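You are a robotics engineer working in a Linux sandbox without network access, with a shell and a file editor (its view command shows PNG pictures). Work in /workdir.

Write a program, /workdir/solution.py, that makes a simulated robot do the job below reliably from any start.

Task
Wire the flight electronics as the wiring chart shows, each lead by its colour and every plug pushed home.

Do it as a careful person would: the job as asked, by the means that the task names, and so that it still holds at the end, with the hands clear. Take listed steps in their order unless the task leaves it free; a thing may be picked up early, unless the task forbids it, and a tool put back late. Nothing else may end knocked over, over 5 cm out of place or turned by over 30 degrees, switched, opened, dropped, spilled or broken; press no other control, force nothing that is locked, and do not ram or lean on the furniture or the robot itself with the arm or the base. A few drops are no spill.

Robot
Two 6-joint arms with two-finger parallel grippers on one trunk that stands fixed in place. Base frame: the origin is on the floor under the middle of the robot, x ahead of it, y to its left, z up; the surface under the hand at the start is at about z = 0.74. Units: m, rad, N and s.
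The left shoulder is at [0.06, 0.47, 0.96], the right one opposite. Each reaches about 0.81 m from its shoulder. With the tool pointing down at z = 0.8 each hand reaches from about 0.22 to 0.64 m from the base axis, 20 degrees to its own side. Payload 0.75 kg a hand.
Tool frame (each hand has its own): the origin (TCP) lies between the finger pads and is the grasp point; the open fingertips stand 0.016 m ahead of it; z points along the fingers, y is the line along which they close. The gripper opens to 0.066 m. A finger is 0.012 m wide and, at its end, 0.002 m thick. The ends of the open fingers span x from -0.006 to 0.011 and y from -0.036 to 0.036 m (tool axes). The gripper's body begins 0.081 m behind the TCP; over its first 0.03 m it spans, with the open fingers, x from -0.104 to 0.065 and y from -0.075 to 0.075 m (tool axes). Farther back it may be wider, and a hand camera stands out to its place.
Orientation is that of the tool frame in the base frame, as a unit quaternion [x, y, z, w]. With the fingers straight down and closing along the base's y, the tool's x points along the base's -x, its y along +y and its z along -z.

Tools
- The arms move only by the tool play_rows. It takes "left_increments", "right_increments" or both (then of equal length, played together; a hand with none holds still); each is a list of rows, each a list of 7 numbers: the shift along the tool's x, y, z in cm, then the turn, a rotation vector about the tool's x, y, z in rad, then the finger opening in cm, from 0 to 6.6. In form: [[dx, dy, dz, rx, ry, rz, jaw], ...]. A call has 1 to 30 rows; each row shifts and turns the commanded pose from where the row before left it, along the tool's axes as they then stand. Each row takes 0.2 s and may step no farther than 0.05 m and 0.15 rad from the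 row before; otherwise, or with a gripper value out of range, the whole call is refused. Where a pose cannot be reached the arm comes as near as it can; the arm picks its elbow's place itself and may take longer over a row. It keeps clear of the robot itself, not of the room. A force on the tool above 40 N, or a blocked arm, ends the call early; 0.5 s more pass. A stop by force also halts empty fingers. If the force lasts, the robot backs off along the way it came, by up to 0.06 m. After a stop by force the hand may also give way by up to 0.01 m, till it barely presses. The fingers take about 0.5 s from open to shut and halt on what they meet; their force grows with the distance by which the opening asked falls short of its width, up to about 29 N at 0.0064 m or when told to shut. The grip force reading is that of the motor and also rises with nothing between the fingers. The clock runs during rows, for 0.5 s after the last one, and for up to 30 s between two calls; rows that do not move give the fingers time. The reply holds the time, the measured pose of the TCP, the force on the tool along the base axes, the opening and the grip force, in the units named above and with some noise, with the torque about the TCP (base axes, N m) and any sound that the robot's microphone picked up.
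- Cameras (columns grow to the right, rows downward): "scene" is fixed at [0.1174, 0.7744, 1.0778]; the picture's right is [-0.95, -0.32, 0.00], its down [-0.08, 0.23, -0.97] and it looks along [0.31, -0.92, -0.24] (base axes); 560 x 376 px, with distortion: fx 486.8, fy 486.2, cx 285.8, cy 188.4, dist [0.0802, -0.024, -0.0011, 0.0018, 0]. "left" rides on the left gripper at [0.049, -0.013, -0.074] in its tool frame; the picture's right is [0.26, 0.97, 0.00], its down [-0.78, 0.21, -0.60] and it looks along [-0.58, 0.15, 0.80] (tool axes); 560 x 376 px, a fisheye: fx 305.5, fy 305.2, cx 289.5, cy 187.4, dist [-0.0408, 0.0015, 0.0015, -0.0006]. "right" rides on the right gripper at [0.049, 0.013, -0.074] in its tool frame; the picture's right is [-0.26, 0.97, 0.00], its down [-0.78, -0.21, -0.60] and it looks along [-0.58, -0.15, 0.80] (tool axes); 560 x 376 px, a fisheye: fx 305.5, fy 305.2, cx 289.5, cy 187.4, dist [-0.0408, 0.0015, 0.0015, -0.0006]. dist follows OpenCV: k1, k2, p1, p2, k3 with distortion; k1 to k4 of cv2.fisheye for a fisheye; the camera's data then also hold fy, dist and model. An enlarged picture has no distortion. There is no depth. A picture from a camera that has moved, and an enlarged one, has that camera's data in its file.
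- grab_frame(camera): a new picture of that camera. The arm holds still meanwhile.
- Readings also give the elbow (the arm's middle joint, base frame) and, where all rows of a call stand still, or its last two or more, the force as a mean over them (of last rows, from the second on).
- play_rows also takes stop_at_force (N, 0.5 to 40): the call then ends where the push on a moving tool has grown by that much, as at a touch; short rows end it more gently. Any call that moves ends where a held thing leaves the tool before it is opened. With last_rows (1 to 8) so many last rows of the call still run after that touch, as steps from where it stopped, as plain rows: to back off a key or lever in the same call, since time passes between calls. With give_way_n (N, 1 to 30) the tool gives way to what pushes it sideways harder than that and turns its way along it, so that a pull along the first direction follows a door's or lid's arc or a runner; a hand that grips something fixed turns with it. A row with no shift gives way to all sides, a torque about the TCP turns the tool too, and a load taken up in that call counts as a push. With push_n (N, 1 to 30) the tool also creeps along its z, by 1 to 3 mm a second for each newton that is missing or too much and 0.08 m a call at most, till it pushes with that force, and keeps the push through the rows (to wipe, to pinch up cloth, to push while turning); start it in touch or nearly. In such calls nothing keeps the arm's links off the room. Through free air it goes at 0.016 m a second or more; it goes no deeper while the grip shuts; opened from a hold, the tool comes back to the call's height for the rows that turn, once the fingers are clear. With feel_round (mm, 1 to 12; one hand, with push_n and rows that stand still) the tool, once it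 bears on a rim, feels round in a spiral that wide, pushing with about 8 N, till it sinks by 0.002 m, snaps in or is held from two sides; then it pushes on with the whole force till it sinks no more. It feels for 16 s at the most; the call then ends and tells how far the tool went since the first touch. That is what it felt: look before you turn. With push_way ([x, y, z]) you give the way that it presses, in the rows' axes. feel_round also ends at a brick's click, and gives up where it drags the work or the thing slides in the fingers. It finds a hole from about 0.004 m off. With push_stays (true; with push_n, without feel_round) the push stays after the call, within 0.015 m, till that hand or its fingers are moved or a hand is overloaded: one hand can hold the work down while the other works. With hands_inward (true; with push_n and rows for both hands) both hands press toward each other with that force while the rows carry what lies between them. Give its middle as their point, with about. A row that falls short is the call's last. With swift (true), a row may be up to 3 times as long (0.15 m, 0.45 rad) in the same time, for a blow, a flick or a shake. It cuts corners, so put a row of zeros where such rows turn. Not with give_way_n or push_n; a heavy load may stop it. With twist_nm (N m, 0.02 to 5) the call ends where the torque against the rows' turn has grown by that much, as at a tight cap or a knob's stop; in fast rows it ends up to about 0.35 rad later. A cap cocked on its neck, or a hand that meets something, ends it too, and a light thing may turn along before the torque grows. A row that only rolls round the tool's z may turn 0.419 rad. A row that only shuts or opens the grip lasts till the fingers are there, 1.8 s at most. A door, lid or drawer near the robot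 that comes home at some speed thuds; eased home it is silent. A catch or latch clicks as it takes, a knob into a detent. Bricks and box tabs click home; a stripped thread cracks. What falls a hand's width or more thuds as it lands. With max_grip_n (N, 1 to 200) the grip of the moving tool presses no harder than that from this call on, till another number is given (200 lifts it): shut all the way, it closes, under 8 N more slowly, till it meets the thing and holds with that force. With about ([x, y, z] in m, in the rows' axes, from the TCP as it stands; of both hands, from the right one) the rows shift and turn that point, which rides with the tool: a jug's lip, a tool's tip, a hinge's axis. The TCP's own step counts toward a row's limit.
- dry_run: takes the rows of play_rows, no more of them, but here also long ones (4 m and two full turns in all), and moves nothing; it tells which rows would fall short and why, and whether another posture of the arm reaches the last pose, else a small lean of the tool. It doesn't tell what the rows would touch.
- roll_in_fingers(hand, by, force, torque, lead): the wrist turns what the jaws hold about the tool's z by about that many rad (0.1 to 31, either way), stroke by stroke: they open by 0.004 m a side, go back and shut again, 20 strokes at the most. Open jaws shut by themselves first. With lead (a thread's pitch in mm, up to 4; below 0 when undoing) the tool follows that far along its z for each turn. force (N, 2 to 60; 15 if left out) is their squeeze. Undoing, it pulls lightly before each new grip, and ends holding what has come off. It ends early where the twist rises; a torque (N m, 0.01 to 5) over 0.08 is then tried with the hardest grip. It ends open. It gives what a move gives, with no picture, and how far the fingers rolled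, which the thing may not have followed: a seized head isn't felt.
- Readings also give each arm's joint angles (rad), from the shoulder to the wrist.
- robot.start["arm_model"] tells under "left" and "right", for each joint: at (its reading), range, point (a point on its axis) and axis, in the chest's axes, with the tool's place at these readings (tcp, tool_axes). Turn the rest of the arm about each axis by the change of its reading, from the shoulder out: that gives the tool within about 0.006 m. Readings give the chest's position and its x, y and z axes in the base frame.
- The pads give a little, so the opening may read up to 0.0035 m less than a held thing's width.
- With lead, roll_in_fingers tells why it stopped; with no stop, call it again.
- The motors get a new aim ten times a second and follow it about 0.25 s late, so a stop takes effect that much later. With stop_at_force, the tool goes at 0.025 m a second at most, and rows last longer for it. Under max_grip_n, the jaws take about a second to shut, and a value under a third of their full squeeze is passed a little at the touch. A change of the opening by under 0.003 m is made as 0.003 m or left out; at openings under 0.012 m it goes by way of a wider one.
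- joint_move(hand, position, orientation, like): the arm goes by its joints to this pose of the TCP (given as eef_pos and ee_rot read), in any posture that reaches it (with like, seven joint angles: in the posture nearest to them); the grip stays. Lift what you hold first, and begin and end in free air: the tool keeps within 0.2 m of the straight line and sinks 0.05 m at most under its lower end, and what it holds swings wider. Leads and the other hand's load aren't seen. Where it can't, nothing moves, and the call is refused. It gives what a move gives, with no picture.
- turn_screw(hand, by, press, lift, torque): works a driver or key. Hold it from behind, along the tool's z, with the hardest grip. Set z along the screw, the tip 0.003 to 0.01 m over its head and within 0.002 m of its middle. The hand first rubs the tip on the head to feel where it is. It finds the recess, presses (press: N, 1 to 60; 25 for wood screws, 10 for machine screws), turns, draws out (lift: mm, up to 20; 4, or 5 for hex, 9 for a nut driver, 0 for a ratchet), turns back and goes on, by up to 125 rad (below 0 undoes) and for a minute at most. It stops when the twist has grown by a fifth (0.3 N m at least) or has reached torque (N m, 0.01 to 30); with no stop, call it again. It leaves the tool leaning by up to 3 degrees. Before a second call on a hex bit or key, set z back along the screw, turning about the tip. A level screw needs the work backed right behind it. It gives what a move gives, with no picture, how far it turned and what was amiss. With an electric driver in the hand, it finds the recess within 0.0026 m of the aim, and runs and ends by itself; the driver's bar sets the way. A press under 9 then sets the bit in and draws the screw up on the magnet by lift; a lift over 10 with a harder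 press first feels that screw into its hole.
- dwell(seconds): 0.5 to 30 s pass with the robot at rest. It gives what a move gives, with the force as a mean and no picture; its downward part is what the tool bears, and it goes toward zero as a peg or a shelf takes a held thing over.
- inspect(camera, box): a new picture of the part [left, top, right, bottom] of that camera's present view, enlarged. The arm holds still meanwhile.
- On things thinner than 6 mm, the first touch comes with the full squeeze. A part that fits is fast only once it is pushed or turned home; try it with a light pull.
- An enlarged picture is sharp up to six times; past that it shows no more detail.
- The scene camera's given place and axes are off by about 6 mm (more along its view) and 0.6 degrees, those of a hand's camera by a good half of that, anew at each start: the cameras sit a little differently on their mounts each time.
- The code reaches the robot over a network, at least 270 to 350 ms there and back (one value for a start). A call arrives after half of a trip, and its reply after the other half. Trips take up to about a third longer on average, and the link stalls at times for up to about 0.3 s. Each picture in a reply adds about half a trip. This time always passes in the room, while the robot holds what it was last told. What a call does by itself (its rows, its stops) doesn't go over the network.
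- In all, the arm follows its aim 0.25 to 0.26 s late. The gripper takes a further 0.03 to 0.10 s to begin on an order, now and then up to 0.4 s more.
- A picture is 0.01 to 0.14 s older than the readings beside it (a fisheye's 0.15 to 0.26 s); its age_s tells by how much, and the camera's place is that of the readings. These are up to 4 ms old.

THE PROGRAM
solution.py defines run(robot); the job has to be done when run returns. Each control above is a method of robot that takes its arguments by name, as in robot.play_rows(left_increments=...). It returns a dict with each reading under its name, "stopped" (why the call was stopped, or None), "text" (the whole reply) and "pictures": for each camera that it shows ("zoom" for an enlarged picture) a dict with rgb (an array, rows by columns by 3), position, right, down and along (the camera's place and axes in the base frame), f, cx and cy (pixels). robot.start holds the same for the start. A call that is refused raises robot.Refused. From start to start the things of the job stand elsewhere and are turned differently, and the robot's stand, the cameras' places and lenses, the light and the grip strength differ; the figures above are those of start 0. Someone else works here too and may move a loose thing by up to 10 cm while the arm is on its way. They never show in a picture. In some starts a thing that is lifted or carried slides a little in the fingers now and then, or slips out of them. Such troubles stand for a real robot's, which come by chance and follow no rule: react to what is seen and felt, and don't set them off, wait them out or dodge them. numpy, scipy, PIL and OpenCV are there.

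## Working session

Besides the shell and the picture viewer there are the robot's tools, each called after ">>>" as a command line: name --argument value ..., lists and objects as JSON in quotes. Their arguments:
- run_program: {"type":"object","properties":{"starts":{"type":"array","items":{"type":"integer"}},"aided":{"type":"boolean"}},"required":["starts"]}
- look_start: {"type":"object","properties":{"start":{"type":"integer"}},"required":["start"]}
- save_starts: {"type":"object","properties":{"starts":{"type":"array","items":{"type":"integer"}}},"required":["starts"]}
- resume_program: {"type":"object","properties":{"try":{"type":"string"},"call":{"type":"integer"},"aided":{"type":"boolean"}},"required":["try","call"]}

Start 0 reads:
clock: 0.0
left_eef_pos: [0.2782, 0.0779, 1.0472]
left_ee_rot: [0.002, 1.0, 0.008, -0.004]
left_contact_force: [-0.7, -0.4, 0.5]
left_torque: [0.02, -0.01, -0.03]
left_gripper_width: 0.0661
left_finger_force: 0.0
left_joint angles: [1.063, 0.328, 0.0, 1.169, 0.0, 1.662, 1.059]
left_elbow: [0.1341, 0.336, 1.225]
right_eef_pos: [0.3317, -0.2542, 1.0959]
right_ee_rot: [-0.002, 1.0, -0.003, -0.006]
right_contact_force: [0.9, 0.0, 1.0]
right_torque: [-0.02, 0.05, -0.02]
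right_gripper_width: 0.0661
right_finger_force: 0.0
right_joint angles: [0.672, -0.026, 0.0, 1.482, 0.002, 1.7, 0.668]
right_elbow: [0.101, -0.438, 1.261]
chest position: [0.0, -0.0001, 0.96]
chest axes: [[1.0, -0.0002, 0.0], [0.0002, 1.0, 0.0], [0.0, 0.0, 1.0]]
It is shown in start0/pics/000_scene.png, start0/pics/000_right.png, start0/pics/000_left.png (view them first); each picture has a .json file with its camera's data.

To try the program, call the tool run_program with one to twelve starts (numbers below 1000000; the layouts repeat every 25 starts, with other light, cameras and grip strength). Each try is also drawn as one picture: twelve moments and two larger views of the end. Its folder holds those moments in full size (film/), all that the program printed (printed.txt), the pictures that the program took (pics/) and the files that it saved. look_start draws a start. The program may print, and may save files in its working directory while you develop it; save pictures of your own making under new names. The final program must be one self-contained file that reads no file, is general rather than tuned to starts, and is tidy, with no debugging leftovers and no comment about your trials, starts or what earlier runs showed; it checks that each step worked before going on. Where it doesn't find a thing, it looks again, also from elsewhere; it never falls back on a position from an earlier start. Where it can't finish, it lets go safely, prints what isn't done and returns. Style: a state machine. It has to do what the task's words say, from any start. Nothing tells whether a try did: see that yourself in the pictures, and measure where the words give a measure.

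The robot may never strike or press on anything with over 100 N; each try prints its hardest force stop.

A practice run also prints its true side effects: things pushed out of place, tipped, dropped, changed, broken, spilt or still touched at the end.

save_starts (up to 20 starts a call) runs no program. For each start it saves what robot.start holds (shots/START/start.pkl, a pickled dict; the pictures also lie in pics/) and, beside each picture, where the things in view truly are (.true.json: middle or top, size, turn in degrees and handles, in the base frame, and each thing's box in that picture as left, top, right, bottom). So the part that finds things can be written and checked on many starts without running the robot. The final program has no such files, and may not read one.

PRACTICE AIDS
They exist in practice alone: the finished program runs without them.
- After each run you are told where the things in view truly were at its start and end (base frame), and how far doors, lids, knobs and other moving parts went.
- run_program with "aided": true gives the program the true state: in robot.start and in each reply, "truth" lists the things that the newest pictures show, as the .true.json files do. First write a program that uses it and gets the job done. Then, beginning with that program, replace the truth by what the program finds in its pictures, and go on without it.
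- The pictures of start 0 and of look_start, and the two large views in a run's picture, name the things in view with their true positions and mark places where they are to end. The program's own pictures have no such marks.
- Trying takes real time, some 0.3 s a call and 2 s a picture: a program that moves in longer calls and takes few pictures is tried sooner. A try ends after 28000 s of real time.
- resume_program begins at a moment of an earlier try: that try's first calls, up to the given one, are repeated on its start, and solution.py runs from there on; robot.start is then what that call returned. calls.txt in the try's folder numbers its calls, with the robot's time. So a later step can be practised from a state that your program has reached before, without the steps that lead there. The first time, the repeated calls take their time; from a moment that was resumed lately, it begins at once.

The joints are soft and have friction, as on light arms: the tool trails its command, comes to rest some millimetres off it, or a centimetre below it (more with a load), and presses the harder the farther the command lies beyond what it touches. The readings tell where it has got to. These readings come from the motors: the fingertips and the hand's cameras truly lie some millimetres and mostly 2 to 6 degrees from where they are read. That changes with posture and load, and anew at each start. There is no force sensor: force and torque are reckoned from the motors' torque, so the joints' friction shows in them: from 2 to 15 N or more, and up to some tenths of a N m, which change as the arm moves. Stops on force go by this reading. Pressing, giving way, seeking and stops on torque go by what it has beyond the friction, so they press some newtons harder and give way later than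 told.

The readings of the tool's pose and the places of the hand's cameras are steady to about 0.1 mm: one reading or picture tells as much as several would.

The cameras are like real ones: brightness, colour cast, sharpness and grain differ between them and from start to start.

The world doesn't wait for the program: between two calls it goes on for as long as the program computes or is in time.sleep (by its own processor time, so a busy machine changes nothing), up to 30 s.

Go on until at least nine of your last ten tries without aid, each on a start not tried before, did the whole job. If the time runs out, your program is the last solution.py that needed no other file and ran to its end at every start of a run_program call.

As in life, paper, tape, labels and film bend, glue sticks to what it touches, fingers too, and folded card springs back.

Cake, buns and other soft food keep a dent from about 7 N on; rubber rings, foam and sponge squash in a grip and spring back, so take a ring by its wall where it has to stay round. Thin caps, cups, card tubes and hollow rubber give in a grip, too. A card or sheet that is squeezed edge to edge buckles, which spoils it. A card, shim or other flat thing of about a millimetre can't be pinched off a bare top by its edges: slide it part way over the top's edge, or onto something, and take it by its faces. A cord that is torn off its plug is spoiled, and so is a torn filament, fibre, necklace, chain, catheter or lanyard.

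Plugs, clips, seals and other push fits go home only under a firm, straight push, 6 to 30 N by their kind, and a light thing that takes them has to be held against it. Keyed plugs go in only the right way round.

```bash
cd /workdir; ls -laR . | head -50; cat start0/pics/*.json; nproc; free -g; python3 -c "import numpy, scipy, cv2, PIL; print(numpy.__version__, scipy.__version__, cv2.__version__)"
```

```text
.:
total 16
drwxr-xr-x  4 agent agent 4096 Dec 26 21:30 .
drwxr-xr-x 22 root  root  4096 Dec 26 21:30 ..
drwxr-xr-x  2 agent agent 4096 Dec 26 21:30 pics
drwxr-xr-x  3 agent agent 4096 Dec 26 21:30 start0

./pics:
total 8
drwxr-xr-x 2 agent agent 4096 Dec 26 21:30 .
drwxr-xr-x 4 agent agent 4096 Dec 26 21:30 ..

./start0:
total 12
drwxr-xr-x 3 agent agent 4096 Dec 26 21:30 .
drwxr-xr-x 4 agent agent 4096 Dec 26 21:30 ..
drwxr-xr-x 2 agent agent 4096 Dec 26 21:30 pics

./start0/pics:
total 884
drwxr-xr-x 2 agent agent   4096 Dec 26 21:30 .
drwxr-xr-x 3 agent agent   4096 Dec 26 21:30 ..
-rw-r--r-- 1 agent agent    273 Jan  1  1970 000_left.json
-rw-r--r-- 1 agent agent 303897 Jan  1  1970 000_left.png
-rw-r--r-- 1 agent agent    278 Jan  1  1970 000_right.json
-rw-r--r-- 1 agent agent 281006 Jan  1  1970 000_right.png
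-rw-r--r-- 1 agent agent    276 Jan  1  1970 000_scene.json
-rw-r--r-- 1 agent agent 293204 Jan  1  1970 000_scene.png
{"position": [0.2296, 0.064, 1.1214], "right": [-0.2513, 0.9678, 0.0189], "down": [0.7818, 0.1914, 0.5935], "along": [0.5708, 0.1639, -0.8046], "f": 305.5, "cx": 289.5, "cy": 187.4, "fy": 305.2, "dist": [-0.0408, 0.0015, 0.0015, -0.0006], "model": "fisheye", "age_s": 0.18}{"position": [0.2834, -0.2407, 1.1706], "right": [0.2541, 0.9671, -0.0084], "down": [0.7837, -0.2008, 0.5878], "along": [0.5669, -0.1559, -0.8089], "f": 305.5, "cx": 289.5, "cy": 187.4, "fy": 305.2, "dist": [-0.0408, 0.0015, 0.0015, -0.0006], "model": "fisheye", "age_s": 0.231}{"position": [0.1174, 0.7744, 1.0778], "right": [-0.9487, -0.3163, 0.0], "down": [-0.0761, 0.2283, -0.9706], "along": [0.307, -0.9208, -0.2406], "f": 486.8, "cx": 285.8, "cy": 188.4, "fy": 486.2, "dist": [0.0802, -0.024, -0.0011, 0.0018, 0], "model": "radial", "age_s": 0.034}2
               total        used        free      shared  buff/cache   available
Mem:               3           0           3           0           0           3
Swap:              0           0           0
2.3.5 1.16.1 4.12.0
```

View /workdir/start0/pics/000_scene.png

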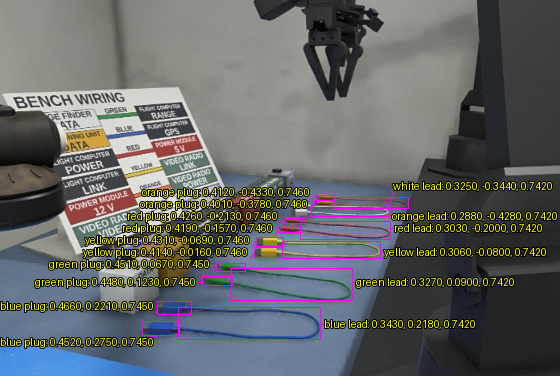

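View /workdir/start0/pics/000_left.png

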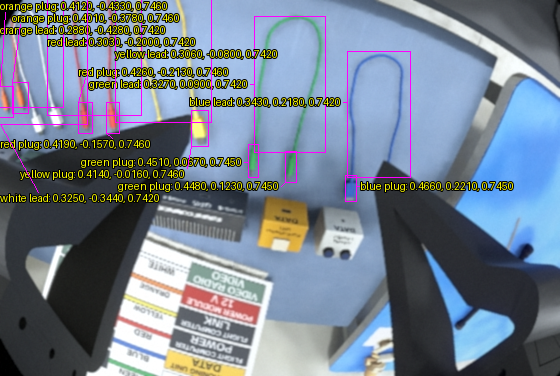

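View /workdir/start0/pics/000_right.png

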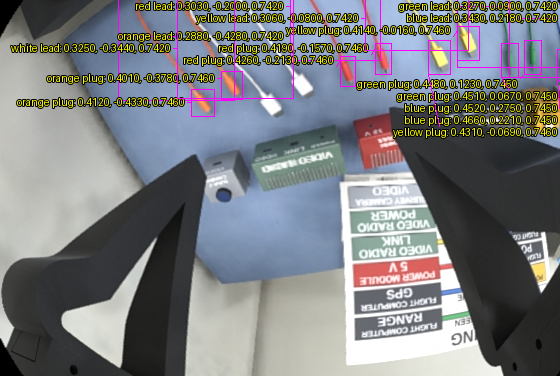

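>>> save_starts --starts '[0,1,2,3,4,5,6,7,8,9,10,11]'

```text
shots/0: start.pkl, pics/000_scene.true.json, pics/000_right.true.json, pics/000_left.true.json
shots/1: start.pkl, pics/000_scene.true.json, pics/000_right.true.json, pics/000_left.true.json
shots/2: start.pkl, pics/000_scene.true.json, pics/000_right.true.json, pics/000_left.true.json
shots/3: start.pkl, pics/000_scene.true.json, pics/000_right.true.json, pics/000_left.true.json
shots/4: start.pkl, pics/000_scene.true.json, pics/000_right.true.json, pics/000_left.true.json
shots/5: start.pkl, pics/000_scene.true.json, pics/000_right.true.json, pics/000_left.true.json
shots/6: start.pkl, pics/000_scene.true.json, pics/000_right.true.json, pics/000_left.true.json
shots/7: start.pkl, pics/000_scene.true.json, pics/000_right.true.json, pics/000_left.true.json
shots/8: start.pkl, pics/000_scene.true.json, pics/000_right.true.json, pics/000_left.true.json
shots/9: start.pkl, pics/000_scene.true.json, pics/000_right.true.json, pics/000_left.true.json
shots/10: start.pkl, pics/000_scene.true.json, pics/000_right.true.json, pics/000_left.true.json
shots/11: start.pkl, pics/000_scene.true.json, pics/000_right.true.json, pics/000_left.true.json
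```

>>> look_start --start 1

```text
clock: 0.0
left_eef_pos: [0.277, 0.0806, 1.0598]
left_ee_rot: [0.002, 1.0, 0.006, -0.004]
left_contact_force: [-0.2, 0.6, -0.2]
left_torque: [0.0, -0.01, 0.03]
left_gripper_width: 0.066
left_finger_force: 0.0
left_joint angles: [1.061, 0.321, 0.0, 1.138, 0.003, 1.7, 1.058]
left_elbow: [0.134, 0.338, 1.2262]
right_eef_pos: [0.4101, -0.322, 1.0788]
right_ee_rot: [0.0, 1.0, -0.003, -0.006]
right_contact_force: [0.0, 0.5, 0.1]
right_torque: [0.06, 0.0, 0.03]
right_gripper_width: 0.066
right_finger_force: 0.0
right_joint angles: [0.4, 0.082, 0.0, 1.407, 0.0, 1.669, 0.398]
right_elbow: [0.1372, -0.4372, 1.2542]
chest position: [0.0, 0.0001, 0.9599]
chest axes: [[1.0, 0.0, 0.0], [0.0, 1.0, 0.0], [0.0, 0.0, 1.0]]
pictures: runs/002_start1/pics/000_scene.png, runs/002_start1/pics/000_right.png, runs/002_start1/pics/000_left.png
```

```bash
cd /workdir; ls -R shots/0; cat shots/0/pics/*.true.json; python3 -c "
import pickle
s=pickle.load(open('shots/0/start.pkl','rb'))
for k,v in s.items():
    if k=='pictures':
        for c,p in v.items(): print(c,{a:(b if a!='rgb' else b.shape) for a,b in p.items()})
    else: print(k,repr(v))
"
```

```text
shots/0:
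pics
start.pkl

shots/0/pics:
000_left.json
000_left.png
000_left.true.json
000_right.json
000_right.png
000_right.true.json
000_scene.json
000_scene.png
000_scene.true.json
{"time_s": 0.0, "things": [{"name": "green lead", "centre": [0.327, 0.09, 0.742], "corners": [[0.427, 0.066, 0.745], [0.424, 0.122, 0.745], [0.247, 0.107, 0.742], [0.254, 0.063, 0.742]], "top_z": 0.745, "box": [254, 16, 325, 152]}, {"name": "green plug", "centre": [0.448, 0.123, 0.745], "size": [0.011, 0.011, 0.052], "yaw": -87.0, "tilt": 90, "foot_top_z": [0.74, 0.751], "box": [285, 151, 296, 182]}, {"name": "green plug", "centre": [0.451, 0.067, 0.745], "size": [0.011, 0.011, 0.052], "yaw": -87.0, "tilt": 90, "foot_top_z": [0.74, 0.751], "box": [248, 144, 258, 177]}, {"name": "blue lead", "centre": [0.343, 0.218, 0.742], "corners": [[0.445, 0.216, 0.745], [0.431, 0.27, 0.745], [0.262, 0.223, 0.742], [0.277, 0.177, 0.742]], "top_z": 0.745, "box": [347, 51, 410, 177]}, {"name": "blue plug", "centre": [0.452, 0.275, 0.745], "size": [0.017, 0.01, 0.047], "yaw": -75.0, "tilt": 90, "foot_top_z": [0.74, 0.75]}, {"name": "blue plug", "centre": [0.466, 0.221, 0.745], "size": [0.017, 0.01, 0.047], "yaw": -75.0, "tilt": 90, "foot_top_z": [0.74, 0.75], "box": [345, 175, 356, 201]}, {"name": "red lead", "centre": [0.303, -0.2, 0.742], "corners": [[0.404, -0.215, 0.746], [0.398, -0.16, 0.746], [0.225, -0.19, 0.742], [0.231, -0.233, 0.742]], "top_z": 0.746, "box": [47, -31, 141, 115]}, {"name": "red plug", "centre": [0.419, -0.157, 0.746], "size": [0.012, 0.012, 0.048], "yaw": -83.0, "tilt": 90, "foot_top_z": [0.74, 0.752], "box": [106, 102, 119, 133]}, {"name": "red plug", "centre": [0.426, -0.213, 0.746], "size": [0.012, 0.012, 0.048], "yaw": -83.0, "tilt": 90, "foot_top_z": [0.74, 0.752], "box": [78, 102, 92,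 133]}, {"name": "yellow lead", "centre": [0.306, -0.08, 0.742], "corners": [[0.409, -0.076, 0.746], [0.391, -0.023, 0.746], [0.224, -0.084, 0.742], [0.247, -0.127, 0.742]], "top_z": 0.746, "box": [115, -24, 211, 122]}, {"name": "yellow plug", "centre": [0.414, -0.016, 0.746], "size": [0.017, 0.013, 0.051], "yaw": -72.0, "tilt": 90, "foot_top_z": [0.74, 0.753], "box": [191, 110, 208, 146]}, {"name": "yellow plug", "centre": [0.431, -0.069, 0.746], "size": [0.017, 0.013, 0.051], "yaw": -72.0, "tilt": 90, "foot_top_z": [0.74, 0.753]}, {"name": "orange lead", "centre": [0.288, -0.428, 0.742], "corners": [[0.39, -0.437, 0.746], [0.379, -0.382, 0.746], [0.208, -0.419, 0.742], [0.22, -0.465, 0.742]], "top_z": 0.746, "box": [-33, -43, 63, 107]}, {"name": "orange plug", "centre": [0.401, -0.378, 0.746], "size": [0.012, 0.012, 0.048], "yaw": -79.0, "tilt": 90, "foot_top_z": [0.74, 0.752], "box": [12, 82, 28, 113]}, {"name": "orange plug", "centre": [0.412, -0.433, 0.746], "size": [0.012, 0.012, 0.048], "yaw": -79.0, "tilt": 90, "foot_top_z": [0.74, 0.752], "box": [-3, 86, 13, 117]}, {"name": "white lead", "centre": [0.325, -0.344, 0.742], "corners": [[0.427, -0.34, 0.745], [0.41, -0.287, 0.745], [0.244, -0.349, 0.742], [0.262, -0.39, 0.742]], "top_z": 0.745, "box": [-10, -22, 87, 124]}]}{"time_s": 0.0, "things": [{"name": "green lead", "centre": [0.327, 0.09, 0.742], "corners": [[0.427, 0.066, 0.745], [0.424, 0.122, 0.745], [0.247, 0.107, 0.742], [0.254, 0.063, 0.742]], "top_z": 0.745, "box": [457, -84, 563, 67]}, {"name": "green plug", "centre": [0.448, 0.123, 0.745], "size": [0.011, 0.011, 0.052], "yaw": -87.0, "tilt": 90, "foot_top_z": [0.74, 0.751], "box": [524, 40, 541, 74]}, {"name": "green plug", "centre": [0.451, 0.067, 0.745], "size": [0.011, 0.011, 0.052], "yaw": -87.0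, "tilt": 90, "foot_top_z": [0.74, 0.751], "box": [501, 43, 518, 77]}, {"name": "blue lead", "centre": [0.343, 0.218, 0.742], "corners": [[0.445, 0.216, 0.745], [0.431, 0.27, 0.745], [0.262, 0.223, 0.742], [0.277, 0.177, 0.742]], "top_z": 0.745, "box": [509, -71, 606, 77]}, {"name": "blue plug", "centre": [0.452, 0.275, 0.745], "size": [0.017, 0.01, 0.047], "yaw": -75.0, "tilt": 90, "foot_top_z": [0.74, 0.75], "box": [572, 41, 590, 73]}, {"name": "blue plug", "centre": [0.466, 0.221, 0.745], "size": [0.017, 0.01, 0.047], "yaw": -75.0, "tilt": 90, "foot_top_z": [0.74, 0.75], "box": [557, 49, 574, 80]}, {"name": "red lead", "centre": [0.303, -0.2, 0.742], "corners": [[0.404, -0.215, 0.746], [0.398, -0.16, 0.746], [0.225, -0.19, 0.742], [0.231, -0.233, 0.742]], "top_z": 0.746, "box": [290, -69, 380, 60]}, {"name": "red plug", "centre": [0.419, -0.157, 0.746], "size": [0.012, 0.012, 0.048], "yaw": -83.0, "tilt": 90, "foot_top_z": [0.74, 0.752], "box": [375, 43, 391, 74]}, {"name": "red plug", "centre": [0.426, -0.213, 0.746], "size": [0.012, 0.012, 0.048], "yaw": -83.0, "tilt": 90, "foot_top_z": [0.74, 0.752], "box": [340, 56, 355, 86]}, {"name": "yellow lead", "centre": [0.306, -0.08, 0.742], "corners": [[0.409, -0.076, 0.746], [0.391, -0.023, 0.746], [0.224, -0.084, 0.742], [0.247, -0.127, 0.742]], "top_z": 0.746, "box": [365, -83, 468, 50]}, {"name": "yellow plug", "centre": [0.414, -0.016, 0.746], "size": [0.017, 0.013, 0.051], "yaw": -72.0, "tilt": 90, "foot_top_z": [0.74, 0.753], "box": [457, 26, 479, 60]}, {"name": "yellow plug", "centre": [0.431, -0.069, 0.746], "size": [0.017, 0.013, 0.051], "yaw": -72.0, "tilt": 90, "foot_top_z": [0.74, 0.753], "box": [428, 40, 450, 74]}, {"name": "orange lead", "centre": [0.288, -0.428, 0.742], "corners": [[0.39, -0.437, 0.746], [0.379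, -0.382, 0.746], [0.208, -0.419, 0.742], [0.22, -0.465, 0.742]], "top_z": 0.746, "box": [118, -31, 234, 100]}, {"name": "orange plug", "centre": [0.401, -0.378, 0.746], "size": [0.012, 0.012, 0.048], "yaw": -79.0, "tilt": 90, "foot_top_z": [0.74, 0.752], "box": [221, 71, 242, 99]}, {"name": "orange plug", "centre": [0.412, -0.433, 0.746], "size": [0.012, 0.012, 0.048], "yaw": -79.0, "tilt": 90, "foot_top_z": [0.74, 0.752], "box": [191, 89, 214, 116]}, {"name": "white lead", "centre": [0.325, -0.344, 0.742], "corners": [[0.427, -0.34, 0.745], [0.41, -0.287, 0.745], [0.244, -0.349, 0.742], [0.262, -0.39, 0.742]], "top_z": 0.745, "box": [177, -24, 293, 98]}]}{"time_s": 0.0, "things": [{"name": "green lead", "centre": [0.327, 0.09, 0.742], "corners": [[0.427, 0.066, 0.745], [0.424, 0.122, 0.745], [0.247, 0.107, 0.742], [0.254, 0.063, 0.742]], "top_z": 0.745, "box": [231, 268, 352, 300]}, {"name": "green plug", "centre": [0.448, 0.123, 0.745], "size": [0.011, 0.011, 0.052], "yaw": -87.0, "tilt": 90, "foot_top_z": [0.74, 0.751], "box": [202, 276, 232, 285]}, {"name": "green plug", "centre": [0.451, 0.067, 0.745], "size": [0.011, 0.011, 0.052], "yaw": -87.0, "tilt": 90, "foot_top_z": [0.74, 0.751], "box": [216, 263, 245, 271]}, {"name": "blue lead", "centre": [0.343, 0.218, 0.742], "corners": [[0.445, 0.216, 0.745], [0.431, 0.27, 0.745], [0.262, 0.223, 0.742], [0.277, 0.177, 0.742]], "top_z": 0.745, "box": [178, 307, 320, 339]}, {"name": "blue plug", "centre": [0.452, 0.275, 0.745], "size": [0.017, 0.01, 0.047], "yaw": -75.0, "tilt": 90, "foot_top_z": [0.74, 0.75], "box": [142, 321, 179, 335]}, {"name": "blue plug", "centre": [0.466, 0.221, 0.745], "size": [0.017, 0.01, 0.047], "yaw": -75.0, "tilt": 90, "foot_top_z": [0.74, 0.75], "box": [157, 301, 191, 314]}, {"name": "red lead",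 "centre": [0.303, -0.2, 0.742], "corners": [[0.404, -0.215, 0.746], [0.398, -0.16, 0.746], [0.225, -0.19, 0.742], [0.231, -0.233, 0.742]], "top_z": 0.746, "box": [300, 221, 390, 239]}, {"name": "red plug", "centre": [0.419, -0.157, 0.746], "size": [0.012, 0.012, 0.048], "yaw": -83.0, "tilt": 90, "foot_top_z": [0.74, 0.752], "box": [279, 225, 301, 232]}, {"name": "red plug", "centre": [0.426, -0.213, 0.746], "size": [0.012, 0.012, 0.048], "yaw": -83.0, "tilt": 90, "foot_top_z": [0.74, 0.752], "box": [284, 218, 305, 223]}, {"name": "yellow lead", "centre": [0.306, -0.08, 0.742], "corners": [[0.409, -0.076, 0.746], [0.391, -0.023, 0.746], [0.224, -0.084, 0.742], [0.247, -0.127, 0.742]], "top_z": 0.746, "box": [282, 241, 380, 258]}, {"name": "yellow plug", "centre": [0.414, -0.016, 0.746], "size": [0.017, 0.013, 0.051], "yaw": -72.0, "tilt": 90, "foot_top_z": [0.74, 0.753], "box": [254, 247, 282, 257]}, {"name": "yellow plug", "centre": [0.431, -0.069, 0.746], "size": [0.017, 0.013, 0.051], "yaw": -72.0, "tilt": 90, "foot_top_z": [0.74, 0.753], "box": [256, 237, 283, 246]}, {"name": "orange lead", "centre": [0.288, -0.428, 0.742], "corners": [[0.39, -0.437, 0.746], [0.379, -0.382, 0.746], [0.208, -0.419, 0.742], [0.22, -0.465, 0.742]], "top_z": 0.746, "box": [334, 197, 408, 208]}, {"name": "orange plug", "centre": [0.401, -0.378, 0.746], "size": [0.012, 0.012, 0.048], "yaw": -79.0, "tilt": 90, "foot_top_z": [0.74, 0.752], "box": [314, 200, 334, 205]}, {"name": "orange plug", "centre": [0.412, -0.433, 0.746], "size": [0.012, 0.012, 0.048], "yaw": -79.0, "tilt": 90, "foot_top_z": [0.74, 0.752], "box": [316, 195, 334, 200]}, {"name": "white lead", "centre": [0.325, -0.344, 0.742], "corners": [[0.427, -0.34, 0.745], [0.41, -0.287, 0.745], [0.244, -0.349, 0.742], [0.262, -0.39,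 0.742]], "top_z": 0.745, "box": [311, 205, 389, 216]}]}stopped None
text 'clock: 0.0\nleft_eef_pos: [0.2782, 0.0779, 1.0472]\nleft_ee_rot: [0.002, 1.0, 0.008, -0.004]\nleft_contact_force: [-0.7, -0.4, 0.5]\nleft_torque: [0.02, -0.01, -0.03]\nleft_gripper_width: 0.0661\nleft_finger_force: 0.0\nleft_joint angles: [1.063, 0.328, 0.0, 1.169, 0.0, 1.662, 1.059]\nleft_elbow: [0.1341, 0.336, 1.225]\nright_eef_pos: [0.3317, -0.2542, 1.0959]\nright_ee_rot: [-0.002, 1.0, -0.003, -0.006]\nright_contact_force: [0.9, 0.0, 1.0]\nright_torque: [-0.02, 0.05, -0.02]\nright_gripper_width: 0.0661\nright_finger_force: 0.0\nright_joint angles: [0.672, -0.026, 0.0, 1.482, 0.002, 1.7, 0.668]\nright_elbow: [0.101, -0.438, 1.261]\nchest position: [0.0, -0.0001, 0.96]\nchest axes: [[1.0, -0.0002, 0.0], [0.0002, 1.0, 0.0], [0.0, 0.0, 1.0]]'
clock 0.0
left_eef_pos [0.2782, 0.0779, 1.0472]
left_ee_rot [0.002, 1.0, 0.008, -0.004]
left_contact_force [-0.7, -0.4, 0.5]
left_torque [0.02, -0.01, -0.03]
left_gripper_width 0.0661
left_finger_force 0.0
left_joint angles [1.063, 0.328, 0.0, 1.169, 0.0, 1.662, 1.059]
left_elbow [0.1341, 0.336, 1.225]
right_eef_pos [0.3317, -0.2542, 1.0959]
right_ee_rot [-0.002, 1.0, -0.003, -0.006]
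right_contact_force [0.9, 0.0, 1.0]
right_torque [-0.02, 0.05, -0.02]
right_gripper_width 0.0661
right_finger_force 0.0
right_joint angles [0.672, -0.026, 0.0, 1.482, 0.002, 1.7, 0.668]
right_elbow [0.101, -0.438, 1.261]
chest position [0.0, -0.0001, 0.96]
chest axes [[1.0, -0.0002, 0.0], [0.0002, 1.0, 0.0], [0.0, 0.0, 1.0]]
scene {'position': array([0.1174, 0.7744, 1.0778]), 'right': array([-0.9487, -0.3163,  0.    ]), 'down': array([-0.0761,  0.2283, -0.9706]), 'along': array([ 0.307 , -0.9208, -0.2406]), 'f': 486.8, 'cx': 285.8, 'cy': 188.4, 'fy': 486.2, 'dist': array([ 0.0802, -0.024 , -0.0011,  0.0018,  0.    ]), 'model': 'radial', 'age_s': 0.034, 'rgb': (376, 560, 3)}
right {'position': array([ 0.2834, -0.2407,  1.1706]), 'right': array([ 0.2541,  0.9671, -0.0084]), 'down': array([ 0.7837, -0.2008,  0.5878]), 'along': array([ 0.5669, -0.1559, -0.8089]), 'f': 305.5, 'cx': 289.5, 'cy': 187.4, 'fy': 305.2, 'dist': array([-0.0408,  0.0015,  0.0015, -0.0006]), 'model': 'fisheye', 'age_s': 0.231, 'rgb': (376, 560, 3)}
left {'position': array([0.2296, 0.064 , 1.1214]), 'right': array([-0.2513,  0.9678,  0.0189]), 'down': array([0.7818, 0.1914, 0.5935]), 'along': array([ 0.5708,  0.1639, -0.8046]), 'f': 305.5, 'cx': 289.5, 'cy': 187.4, 'fy': 305.2, 'dist': array([-0.0408,  0.0015,  0.0015, -0.0006]), 'model': 'fisheye', 'age_s': 0.18, 'rgb': (376, 560, 3)}
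arm_model {'left': {'at': [1.06343, 0.3276, 0.00017, 1.16937, -0.00052, 1.6619, 1.05889], 'range': [[-3.05433, 3.05433], [-1.81514, 1.22173], [0.0, 0.0], [0.03491, 3.10669], [-3.05433, 3.05433], [-1.8326, 2.19911], [-3.05433, 3.05433]], 'point': [[0.06, 0.47, -0.0481], [0.06, 0.47, 0.0], [0.06, 0.47, 0.0], [0.1343, 0.3363, 0.2649], [0.2312, 0.162, 0.2796], [0.2796, 0.0748, 0.287], [0.2788, 0.0764, 0.1822]], 'axis': [[0.0, 0.0, -1.0], [0.8741, 0.4858, 0.0], [0.0, 0.0, 0.0], [0.8741, 0.4858, 0.0], [-0.4845, 0.8717, -0.0737], [0.874, 0.4858, 0.0005], [0.0081, -0.0155, 0.9998]], 'slides': [False, False, False, False, False, False, False], 'tcp': [0.2781, 0.0779, 0.0873], 'tool_axes': [[-1.0, 0.0037, 0.0073], [0.0038, 0.9999, 0.0155], [-0.0073, 0.0155, -0.9999]]}, 'right': {'at': [0.67125, -0.02531, 0.0, 1.48161, 0.00209, 1.6996, 0.66776], 'range': [[-3.05433, 3.05433], [-1.81514, 1.22173], [0.0, 0.0], [0.03491, 3.10669], [-3.05433, 3.05433], [-1.8326, 2.19911], [-3.05433, 3.05433]], 'point': [[0.06, -0.47, -0.048], [0.06, -0.47, 0.0], [0.06, -0.47, 0.0], [0.1007, -0.4377, 0.3014], [0.2563, -0.3141, 0.3243], [0.3341, -0.2523, 0.3357], [0.3328, -0.2531, 0.231]], 'axis': [[0.0, 0.0, 1.0], [-0.6219, 0.7831, 0.0], [0.0, 0.0, 0.0], [-0.6219, 0.7831, 0.0], [0.778, 0.6178, 0.1142], [-0.6221, 0.7829, 0.002], [-0.0124, -0.0073, -0.9999]], 'slides': [False, False, False, False, False, False, False], 'tcp': [0.3317, -0.2538, 0.136], 'tool_axes': [[-0.9999, -0.0029, 0.0116], [-0.0029, 1.0, -0.0072], [-0.0116, -0.0073, -0.9999]]}}
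```

View /workdir/runs/002_start1/pics/000_scene.png

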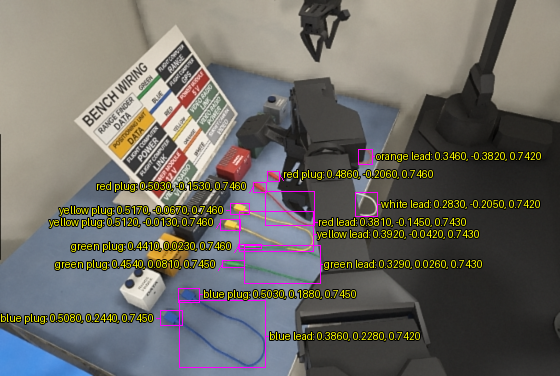

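>>> save_starts --starts '[12,13,14,15,16,17,18,19,20,21,22,23,24]'

```text
shots/12: start.pkl, pics/000_scene.true.json, pics/000_right.true.json, pics/000_left.true.json
shots/13: start.pkl, pics/000_scene.true.json, pics/000_right.true.json, pics/000_left.true.json
shots/14: start.pkl, pics/000_scene.true.json, pics/000_right.true.json, pics/000_left.true.json
shots/15: start.pkl, pics/000_scene.true.json, pics/000_right.true.json, pics/000_left.true.json
shots/16: start.pkl, pics/000_scene.true.json, pics/000_right.true.json, pics/000_left.true.json
shots/17: start.pkl, pics/000_scene.true.json, pics/000_right.true.json, pics/000_left.true.json
shots/18: start.pkl, pics/000_scene.true.json, pics/000_right.true.json, pics/000_left.true.json
shots/19: start.pkl, pics/000_scene.true.json, pics/000_right.true.json, pics/000_left.true.json
shots/20: start.pkl, pics/000_scene.true.json, pics/000_right.true.json, pics/000_left.true.json
shots/21: start.pkl, pics/000_scene.true.json, pics/000_right.true.json, pics/000_left.true.json
shots/22: start.pkl, pics/000_scene.true.json, pics/000_right.true.json, pics/000_left.true.json
shots/23: start.pkl, pics/000_scene.true.json, pics/000_right.true.json, pics/000_left.true.json
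shots/24: start.pkl, pics/000_scene.true.json, pics/000_right.true.json, pics/000_left.true.json
```

```bash
cd /workdir; mkdir -p tmp; cat > mont.py <<'E'
import pickle, numpy as np, cv2, sys
def load(s): return pickle.load(open(f'shots/{s}/start.pkl','rb'))
for g in range(3):
    rows=[]
    for s in range(g*4,g*4+4):
        st=load(s)
        rows.append(np.hstack([st['pictures'][c]['rgb'] for c in ('scene','left','right')]))
    cv2.imwrite(f'tmp/m{g}.png',np.vstack(rows)[:,:,::-1])
E
python3 mont.py
```

```text
(no output)
```

View /workdir/tmp/m0.png

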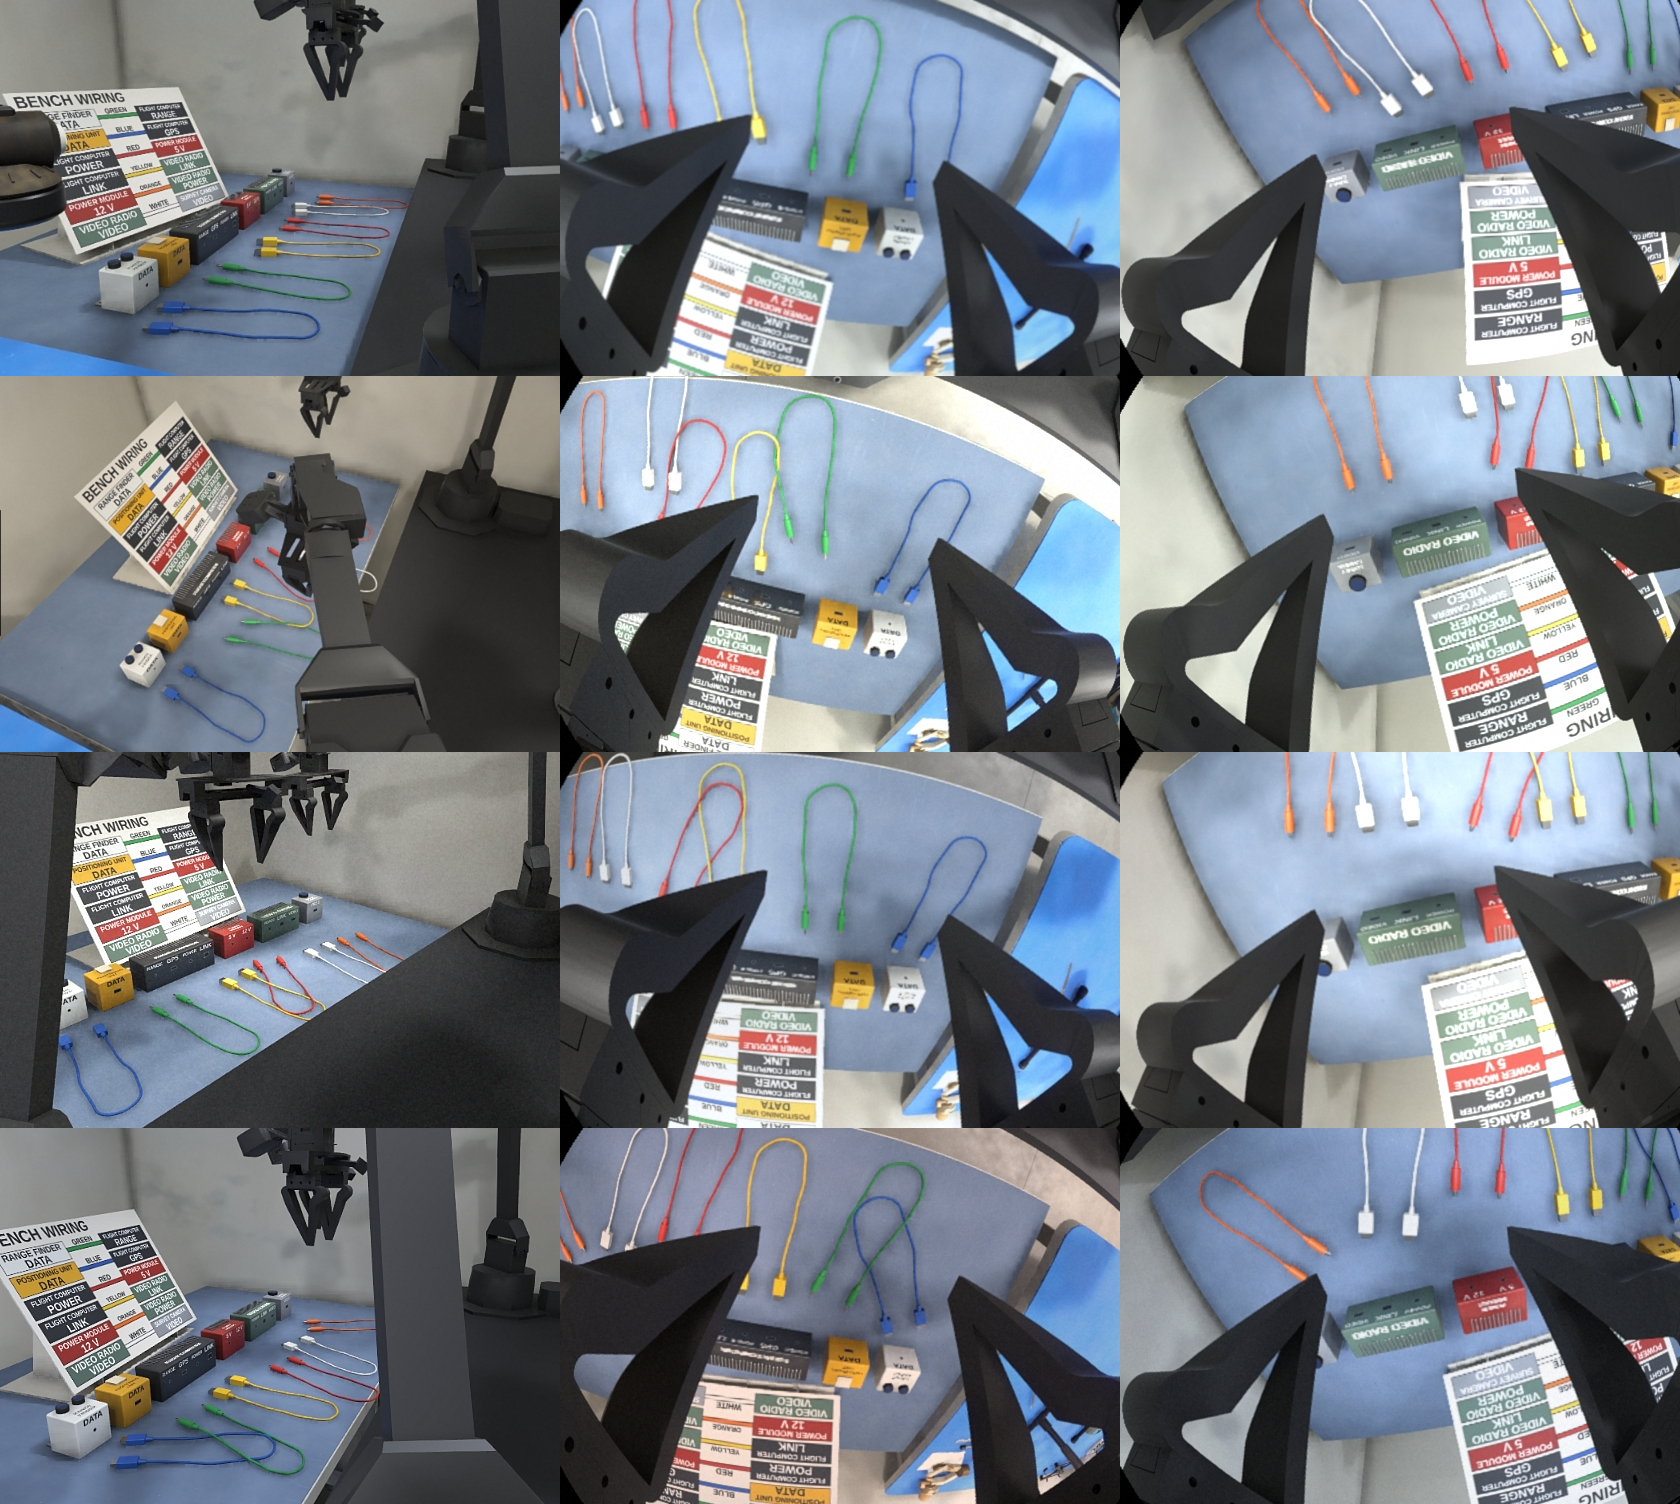

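View /workdir/tmp/m1.png

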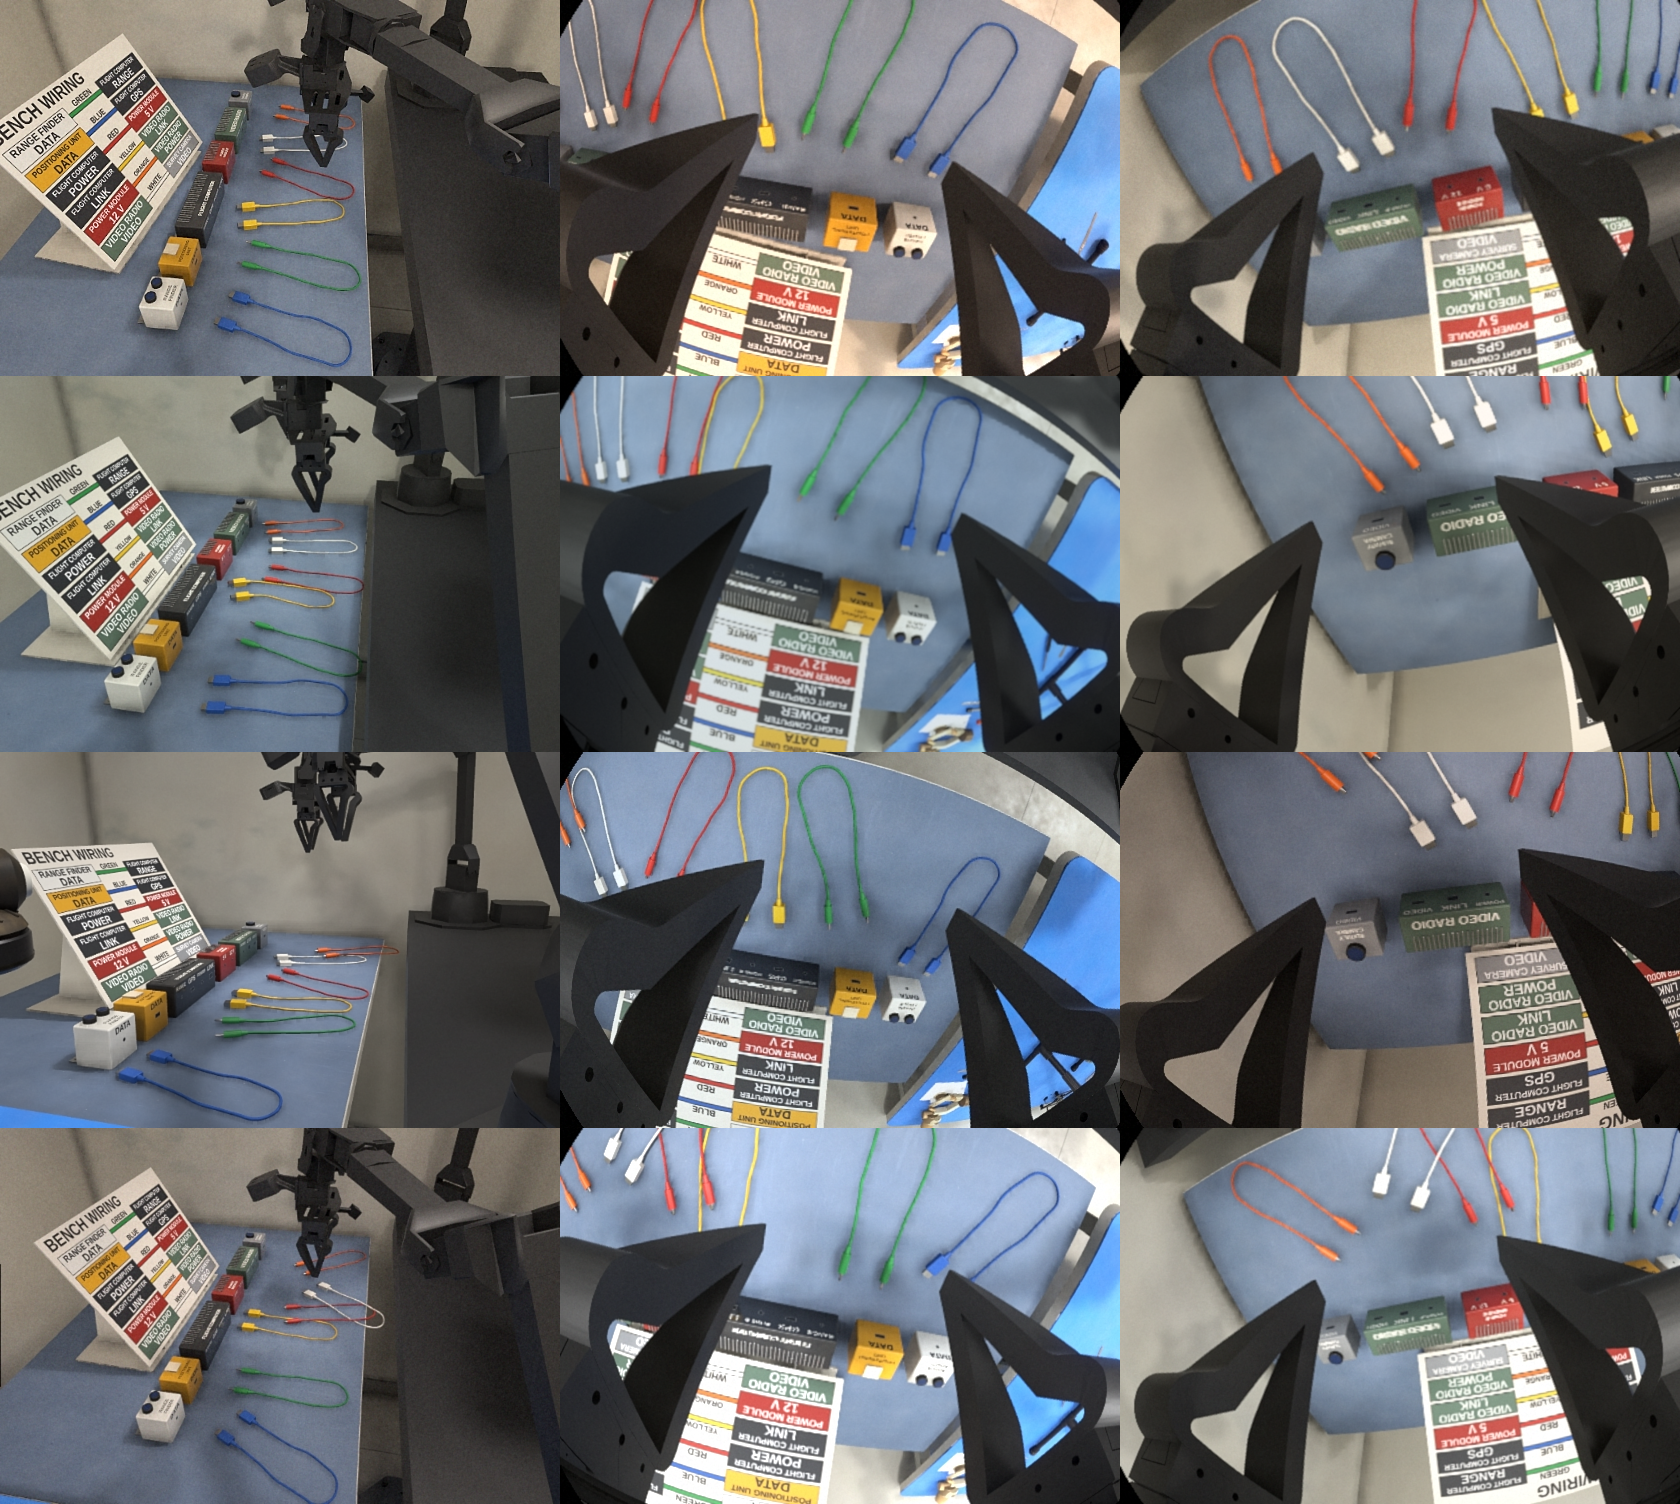

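```bash
cd /workdir; cat > mont2.py <<'E'
import pickle, numpy as np, cv2, sys, json
def load(s): return pickle.load(open(f'shots/{s}/start.pkl','rb'))
ims=[load(s)['pictures']['scene']['rgb'] for s in range(8,25)]+[np.zeros((376,560,3),np.uint8)]
for g in range(2):
    a=ims[g*9:g*9+9]
    cv2.imwrite(f'tmp/s{g}.png',np.vstack([np.hstack(a[i*3:i*3+3]) for i in range(3)])[:,:,::-1])
names=set()
for s in range(25):
    T={}
    for c in ('scene','left','right'):
        for t in json.load(open(f'shots/{s}/pics/000_{c}.true.json'))['things']:
            T[(t['name'],tuple(t['centre']))]=t; names.add(t['name'])
    out=[]
    for col in ('blue','green','yellow','red','white','orange'):
        p=[t for (n,_),t in T.items() if n==col+' plug']
        out.append(col[0]+':'+' '.join('%d,%d,%d'%(t['centre'][0]*1000,t['centre'][1]*1000,t['yaw']+90) for t in p))
    print(s,' | '.join(out))
print(names)
E
python3 mont2.py
```

```text
0 b:452,275,15 466,221,15 | g:448,123,3 451,67,3 | y:414,-16,18 431,-69,18 | r:419,-157,7 426,-213,7 | w: | o:401,-378,11 412,-433,11
1 b:508,244,-6 503,188,-6 | g:454,81,14 441,23,21 | y:512,-13,4 517,-67,-1 | r:503,-153,-18 486,-206,-18 | w: | o:467,-360,-3 465,-416,-3
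2 b:517,252,-12 505,198,-12 | g:482,97,4 486,42,4 | y:464,-57,3 465,-110,1 | r:480,-153,-23 457,-202,-25 | w: | o:419,-380,-18 402,-433,-18
3 b:490,232,28 518,184,29 | g:478,116,-11 465,61,-15 | y:480,8,0 480,-48,-1 | r:434,-129,-16 419,-182,-16 | w: | o:451,-380,32 481,-428,32
4 b:480,234,-14 467,180,-14 | g:467,105,-9 458,50,-9 | y:485,0,14 499,-54,14 | r:471,-174,-20 452,-226,-20 | w: | o:472,-435,-9 463,-490,-9
5 b:404,224,8 412,169,8 | g:394,70,-14 381,15,-14 | y:445,-71,22 466,-123,22 | r:397,-147,-3 394,-203,-3 | w: | o:446,-387,20 465,-439,20
6 b:524,262,-13 511,207,-13 | g:442,114,26 464,65,15 | y:476,-6,8 482,-61,-1 | r:452,-170,-22 431,-222,-22 | w: | o:363,-383,33 393,-430,32
7 b:471,226,-27 445,176,-27 | g:477,114,0 477,58,0 | y:514,-82,-1 514,-138,0 | r:413,-127,17 427,-185,15 | w: | o:405,-362,39 439,-406,39
8 b:463,213,4 467,157,4 | g:507,124,2 509,68,2 | y:470,-6,21 489,-58,18 | r:481,-165,-9 473,-220,-14 | w: | o:506,-361,-3 510,-417,-7
9 b:428,242,19 445,188,16 | g:492,113,-15 475,60,-18 | y:442,-2,-5 437,-58,-5 | r:430,-145,-26 405,-195,-26 | w: | o:440,-383,21 460,-435,21
10 b:385,211,18 407,159,23 | g:399,57,-27 373,7,-27 | y:466,-26,-2 464,-82,-2 | r:366,-114,27 391,-163,27 | w: | o:386,-410,-32 351,-457,-29
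11 b:511,258,-27 486,208,-27 | g:512,74,-10 488,27,-17 | y:499,-29,-16 483,-82,-25 | r:429,-158,-6 423,-214,-6 | w: | o:445,-397,-1 444,-453,-1
12 b:480,214,-1 478,158,-1 | g:407,86,28 447,40,23 | y:468,-41,-21 445,-92,-22 | r:423,-158,12 434,-212,12 | w: | o:511,-435,-19 493,-488,-19
13 b:481,256,-4 476,200,-4 | g:513,116,-16 499,62,-16 | y:463,-50,-25 439,-101,-25 | r:487,-146,-5 482,-201,-5 | w: | o:466,-429,-30 438,-477,-30
14 b:486,239,-20 467,186,-20 | g:503,119,-6 497,64,-6 | y:513,-8,-1 512,-64,-1 | r:482,-150,9 490,-205,9 | w: | o:384,-358,-29 357,-406,-29
15 b:465,171,-2 463,115,-2 | g:509,17,-15 494,-37,-15 | y:462,-90,-16 447,-144,-16 | r:453,-197,35 486,-242,35 | w: | o:515,-493,7 522,-548,7
16 b:506,262,2 508,206,2 | g:509,98,-28 483,49,-28 | y:494,-76,5 490,-133,6 | r:404,-107,29 425,-181,19 | w: | o:439,-390,26 464,-440,26
17 b:467,231,-20 447,178,-20 | g:456,116,22 477,64,22 | y:478,-7,4 482,-63,4 | r:465,-167,32 500,-213,34 | w: | o:424,-391,17 441,-444,17
18 b:515,206,-19 496,153,-19 | g:514,77,-14 501,23,-14 | y:497,-64,-28 470,-113,-28 | r:485,-177,-15 470,-231,-15 | w: | o:383,-389,-25 368,-421,-24
19 b:501,217,-4 497,162,-4 | g:461,46,-11 450,-9,-12 | y:435,-65,18 452,-118,18 | r:487,-178,26 511,-228,26 | w: | o:393,-349,12 405,-403,12
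20 b:465,219,-2 462,163,-2 | g:489,108,-10 479,53,-10 | y:436,-13,13 449,-68,13 | r:450,-132,14 464,-186,14 | w: | o:410,-392,26 434,-442,26
21 b:497,218,-21 476,166,-21 | g:487,67,12 499,12,12 | y:440,-50,27 465,-100,27 | r:461,-166,19 479,-220,18 | w: | o:491,-380,5 497,-436,5
22 b:386,126,14 400,72,14 | g:489,114,-3 486,59,-3 | y:503,-53,11 508,-108,7 | r:485,-177,-11 482,-227,-16 | w: | o:484,-421,-21 465,-473,-21
23 b:456,217,-34 424,171,-35 | g:445,103,23 466,51,23 | y:481,-67,-6 476,-123,-6 | r:460,-178,20 465,-235,14 | w: | o:411,-310,3 415,-366,6
24 b:469,223,-27 443,173,-27 | g:458,121,18 475,67,18 | y:503,-45,-5 498,-101,-5 | r:404,-139,14 418,-193,14 | w: | o:464,-402,20 483,-454,20
{'yellow plug', 'red lead', 'white lead', 'green lead', 'green plug', 'blue lead', 'orange plug', 'red plug', 'yellow lead', 'orange lead', 'blue plug'}
```

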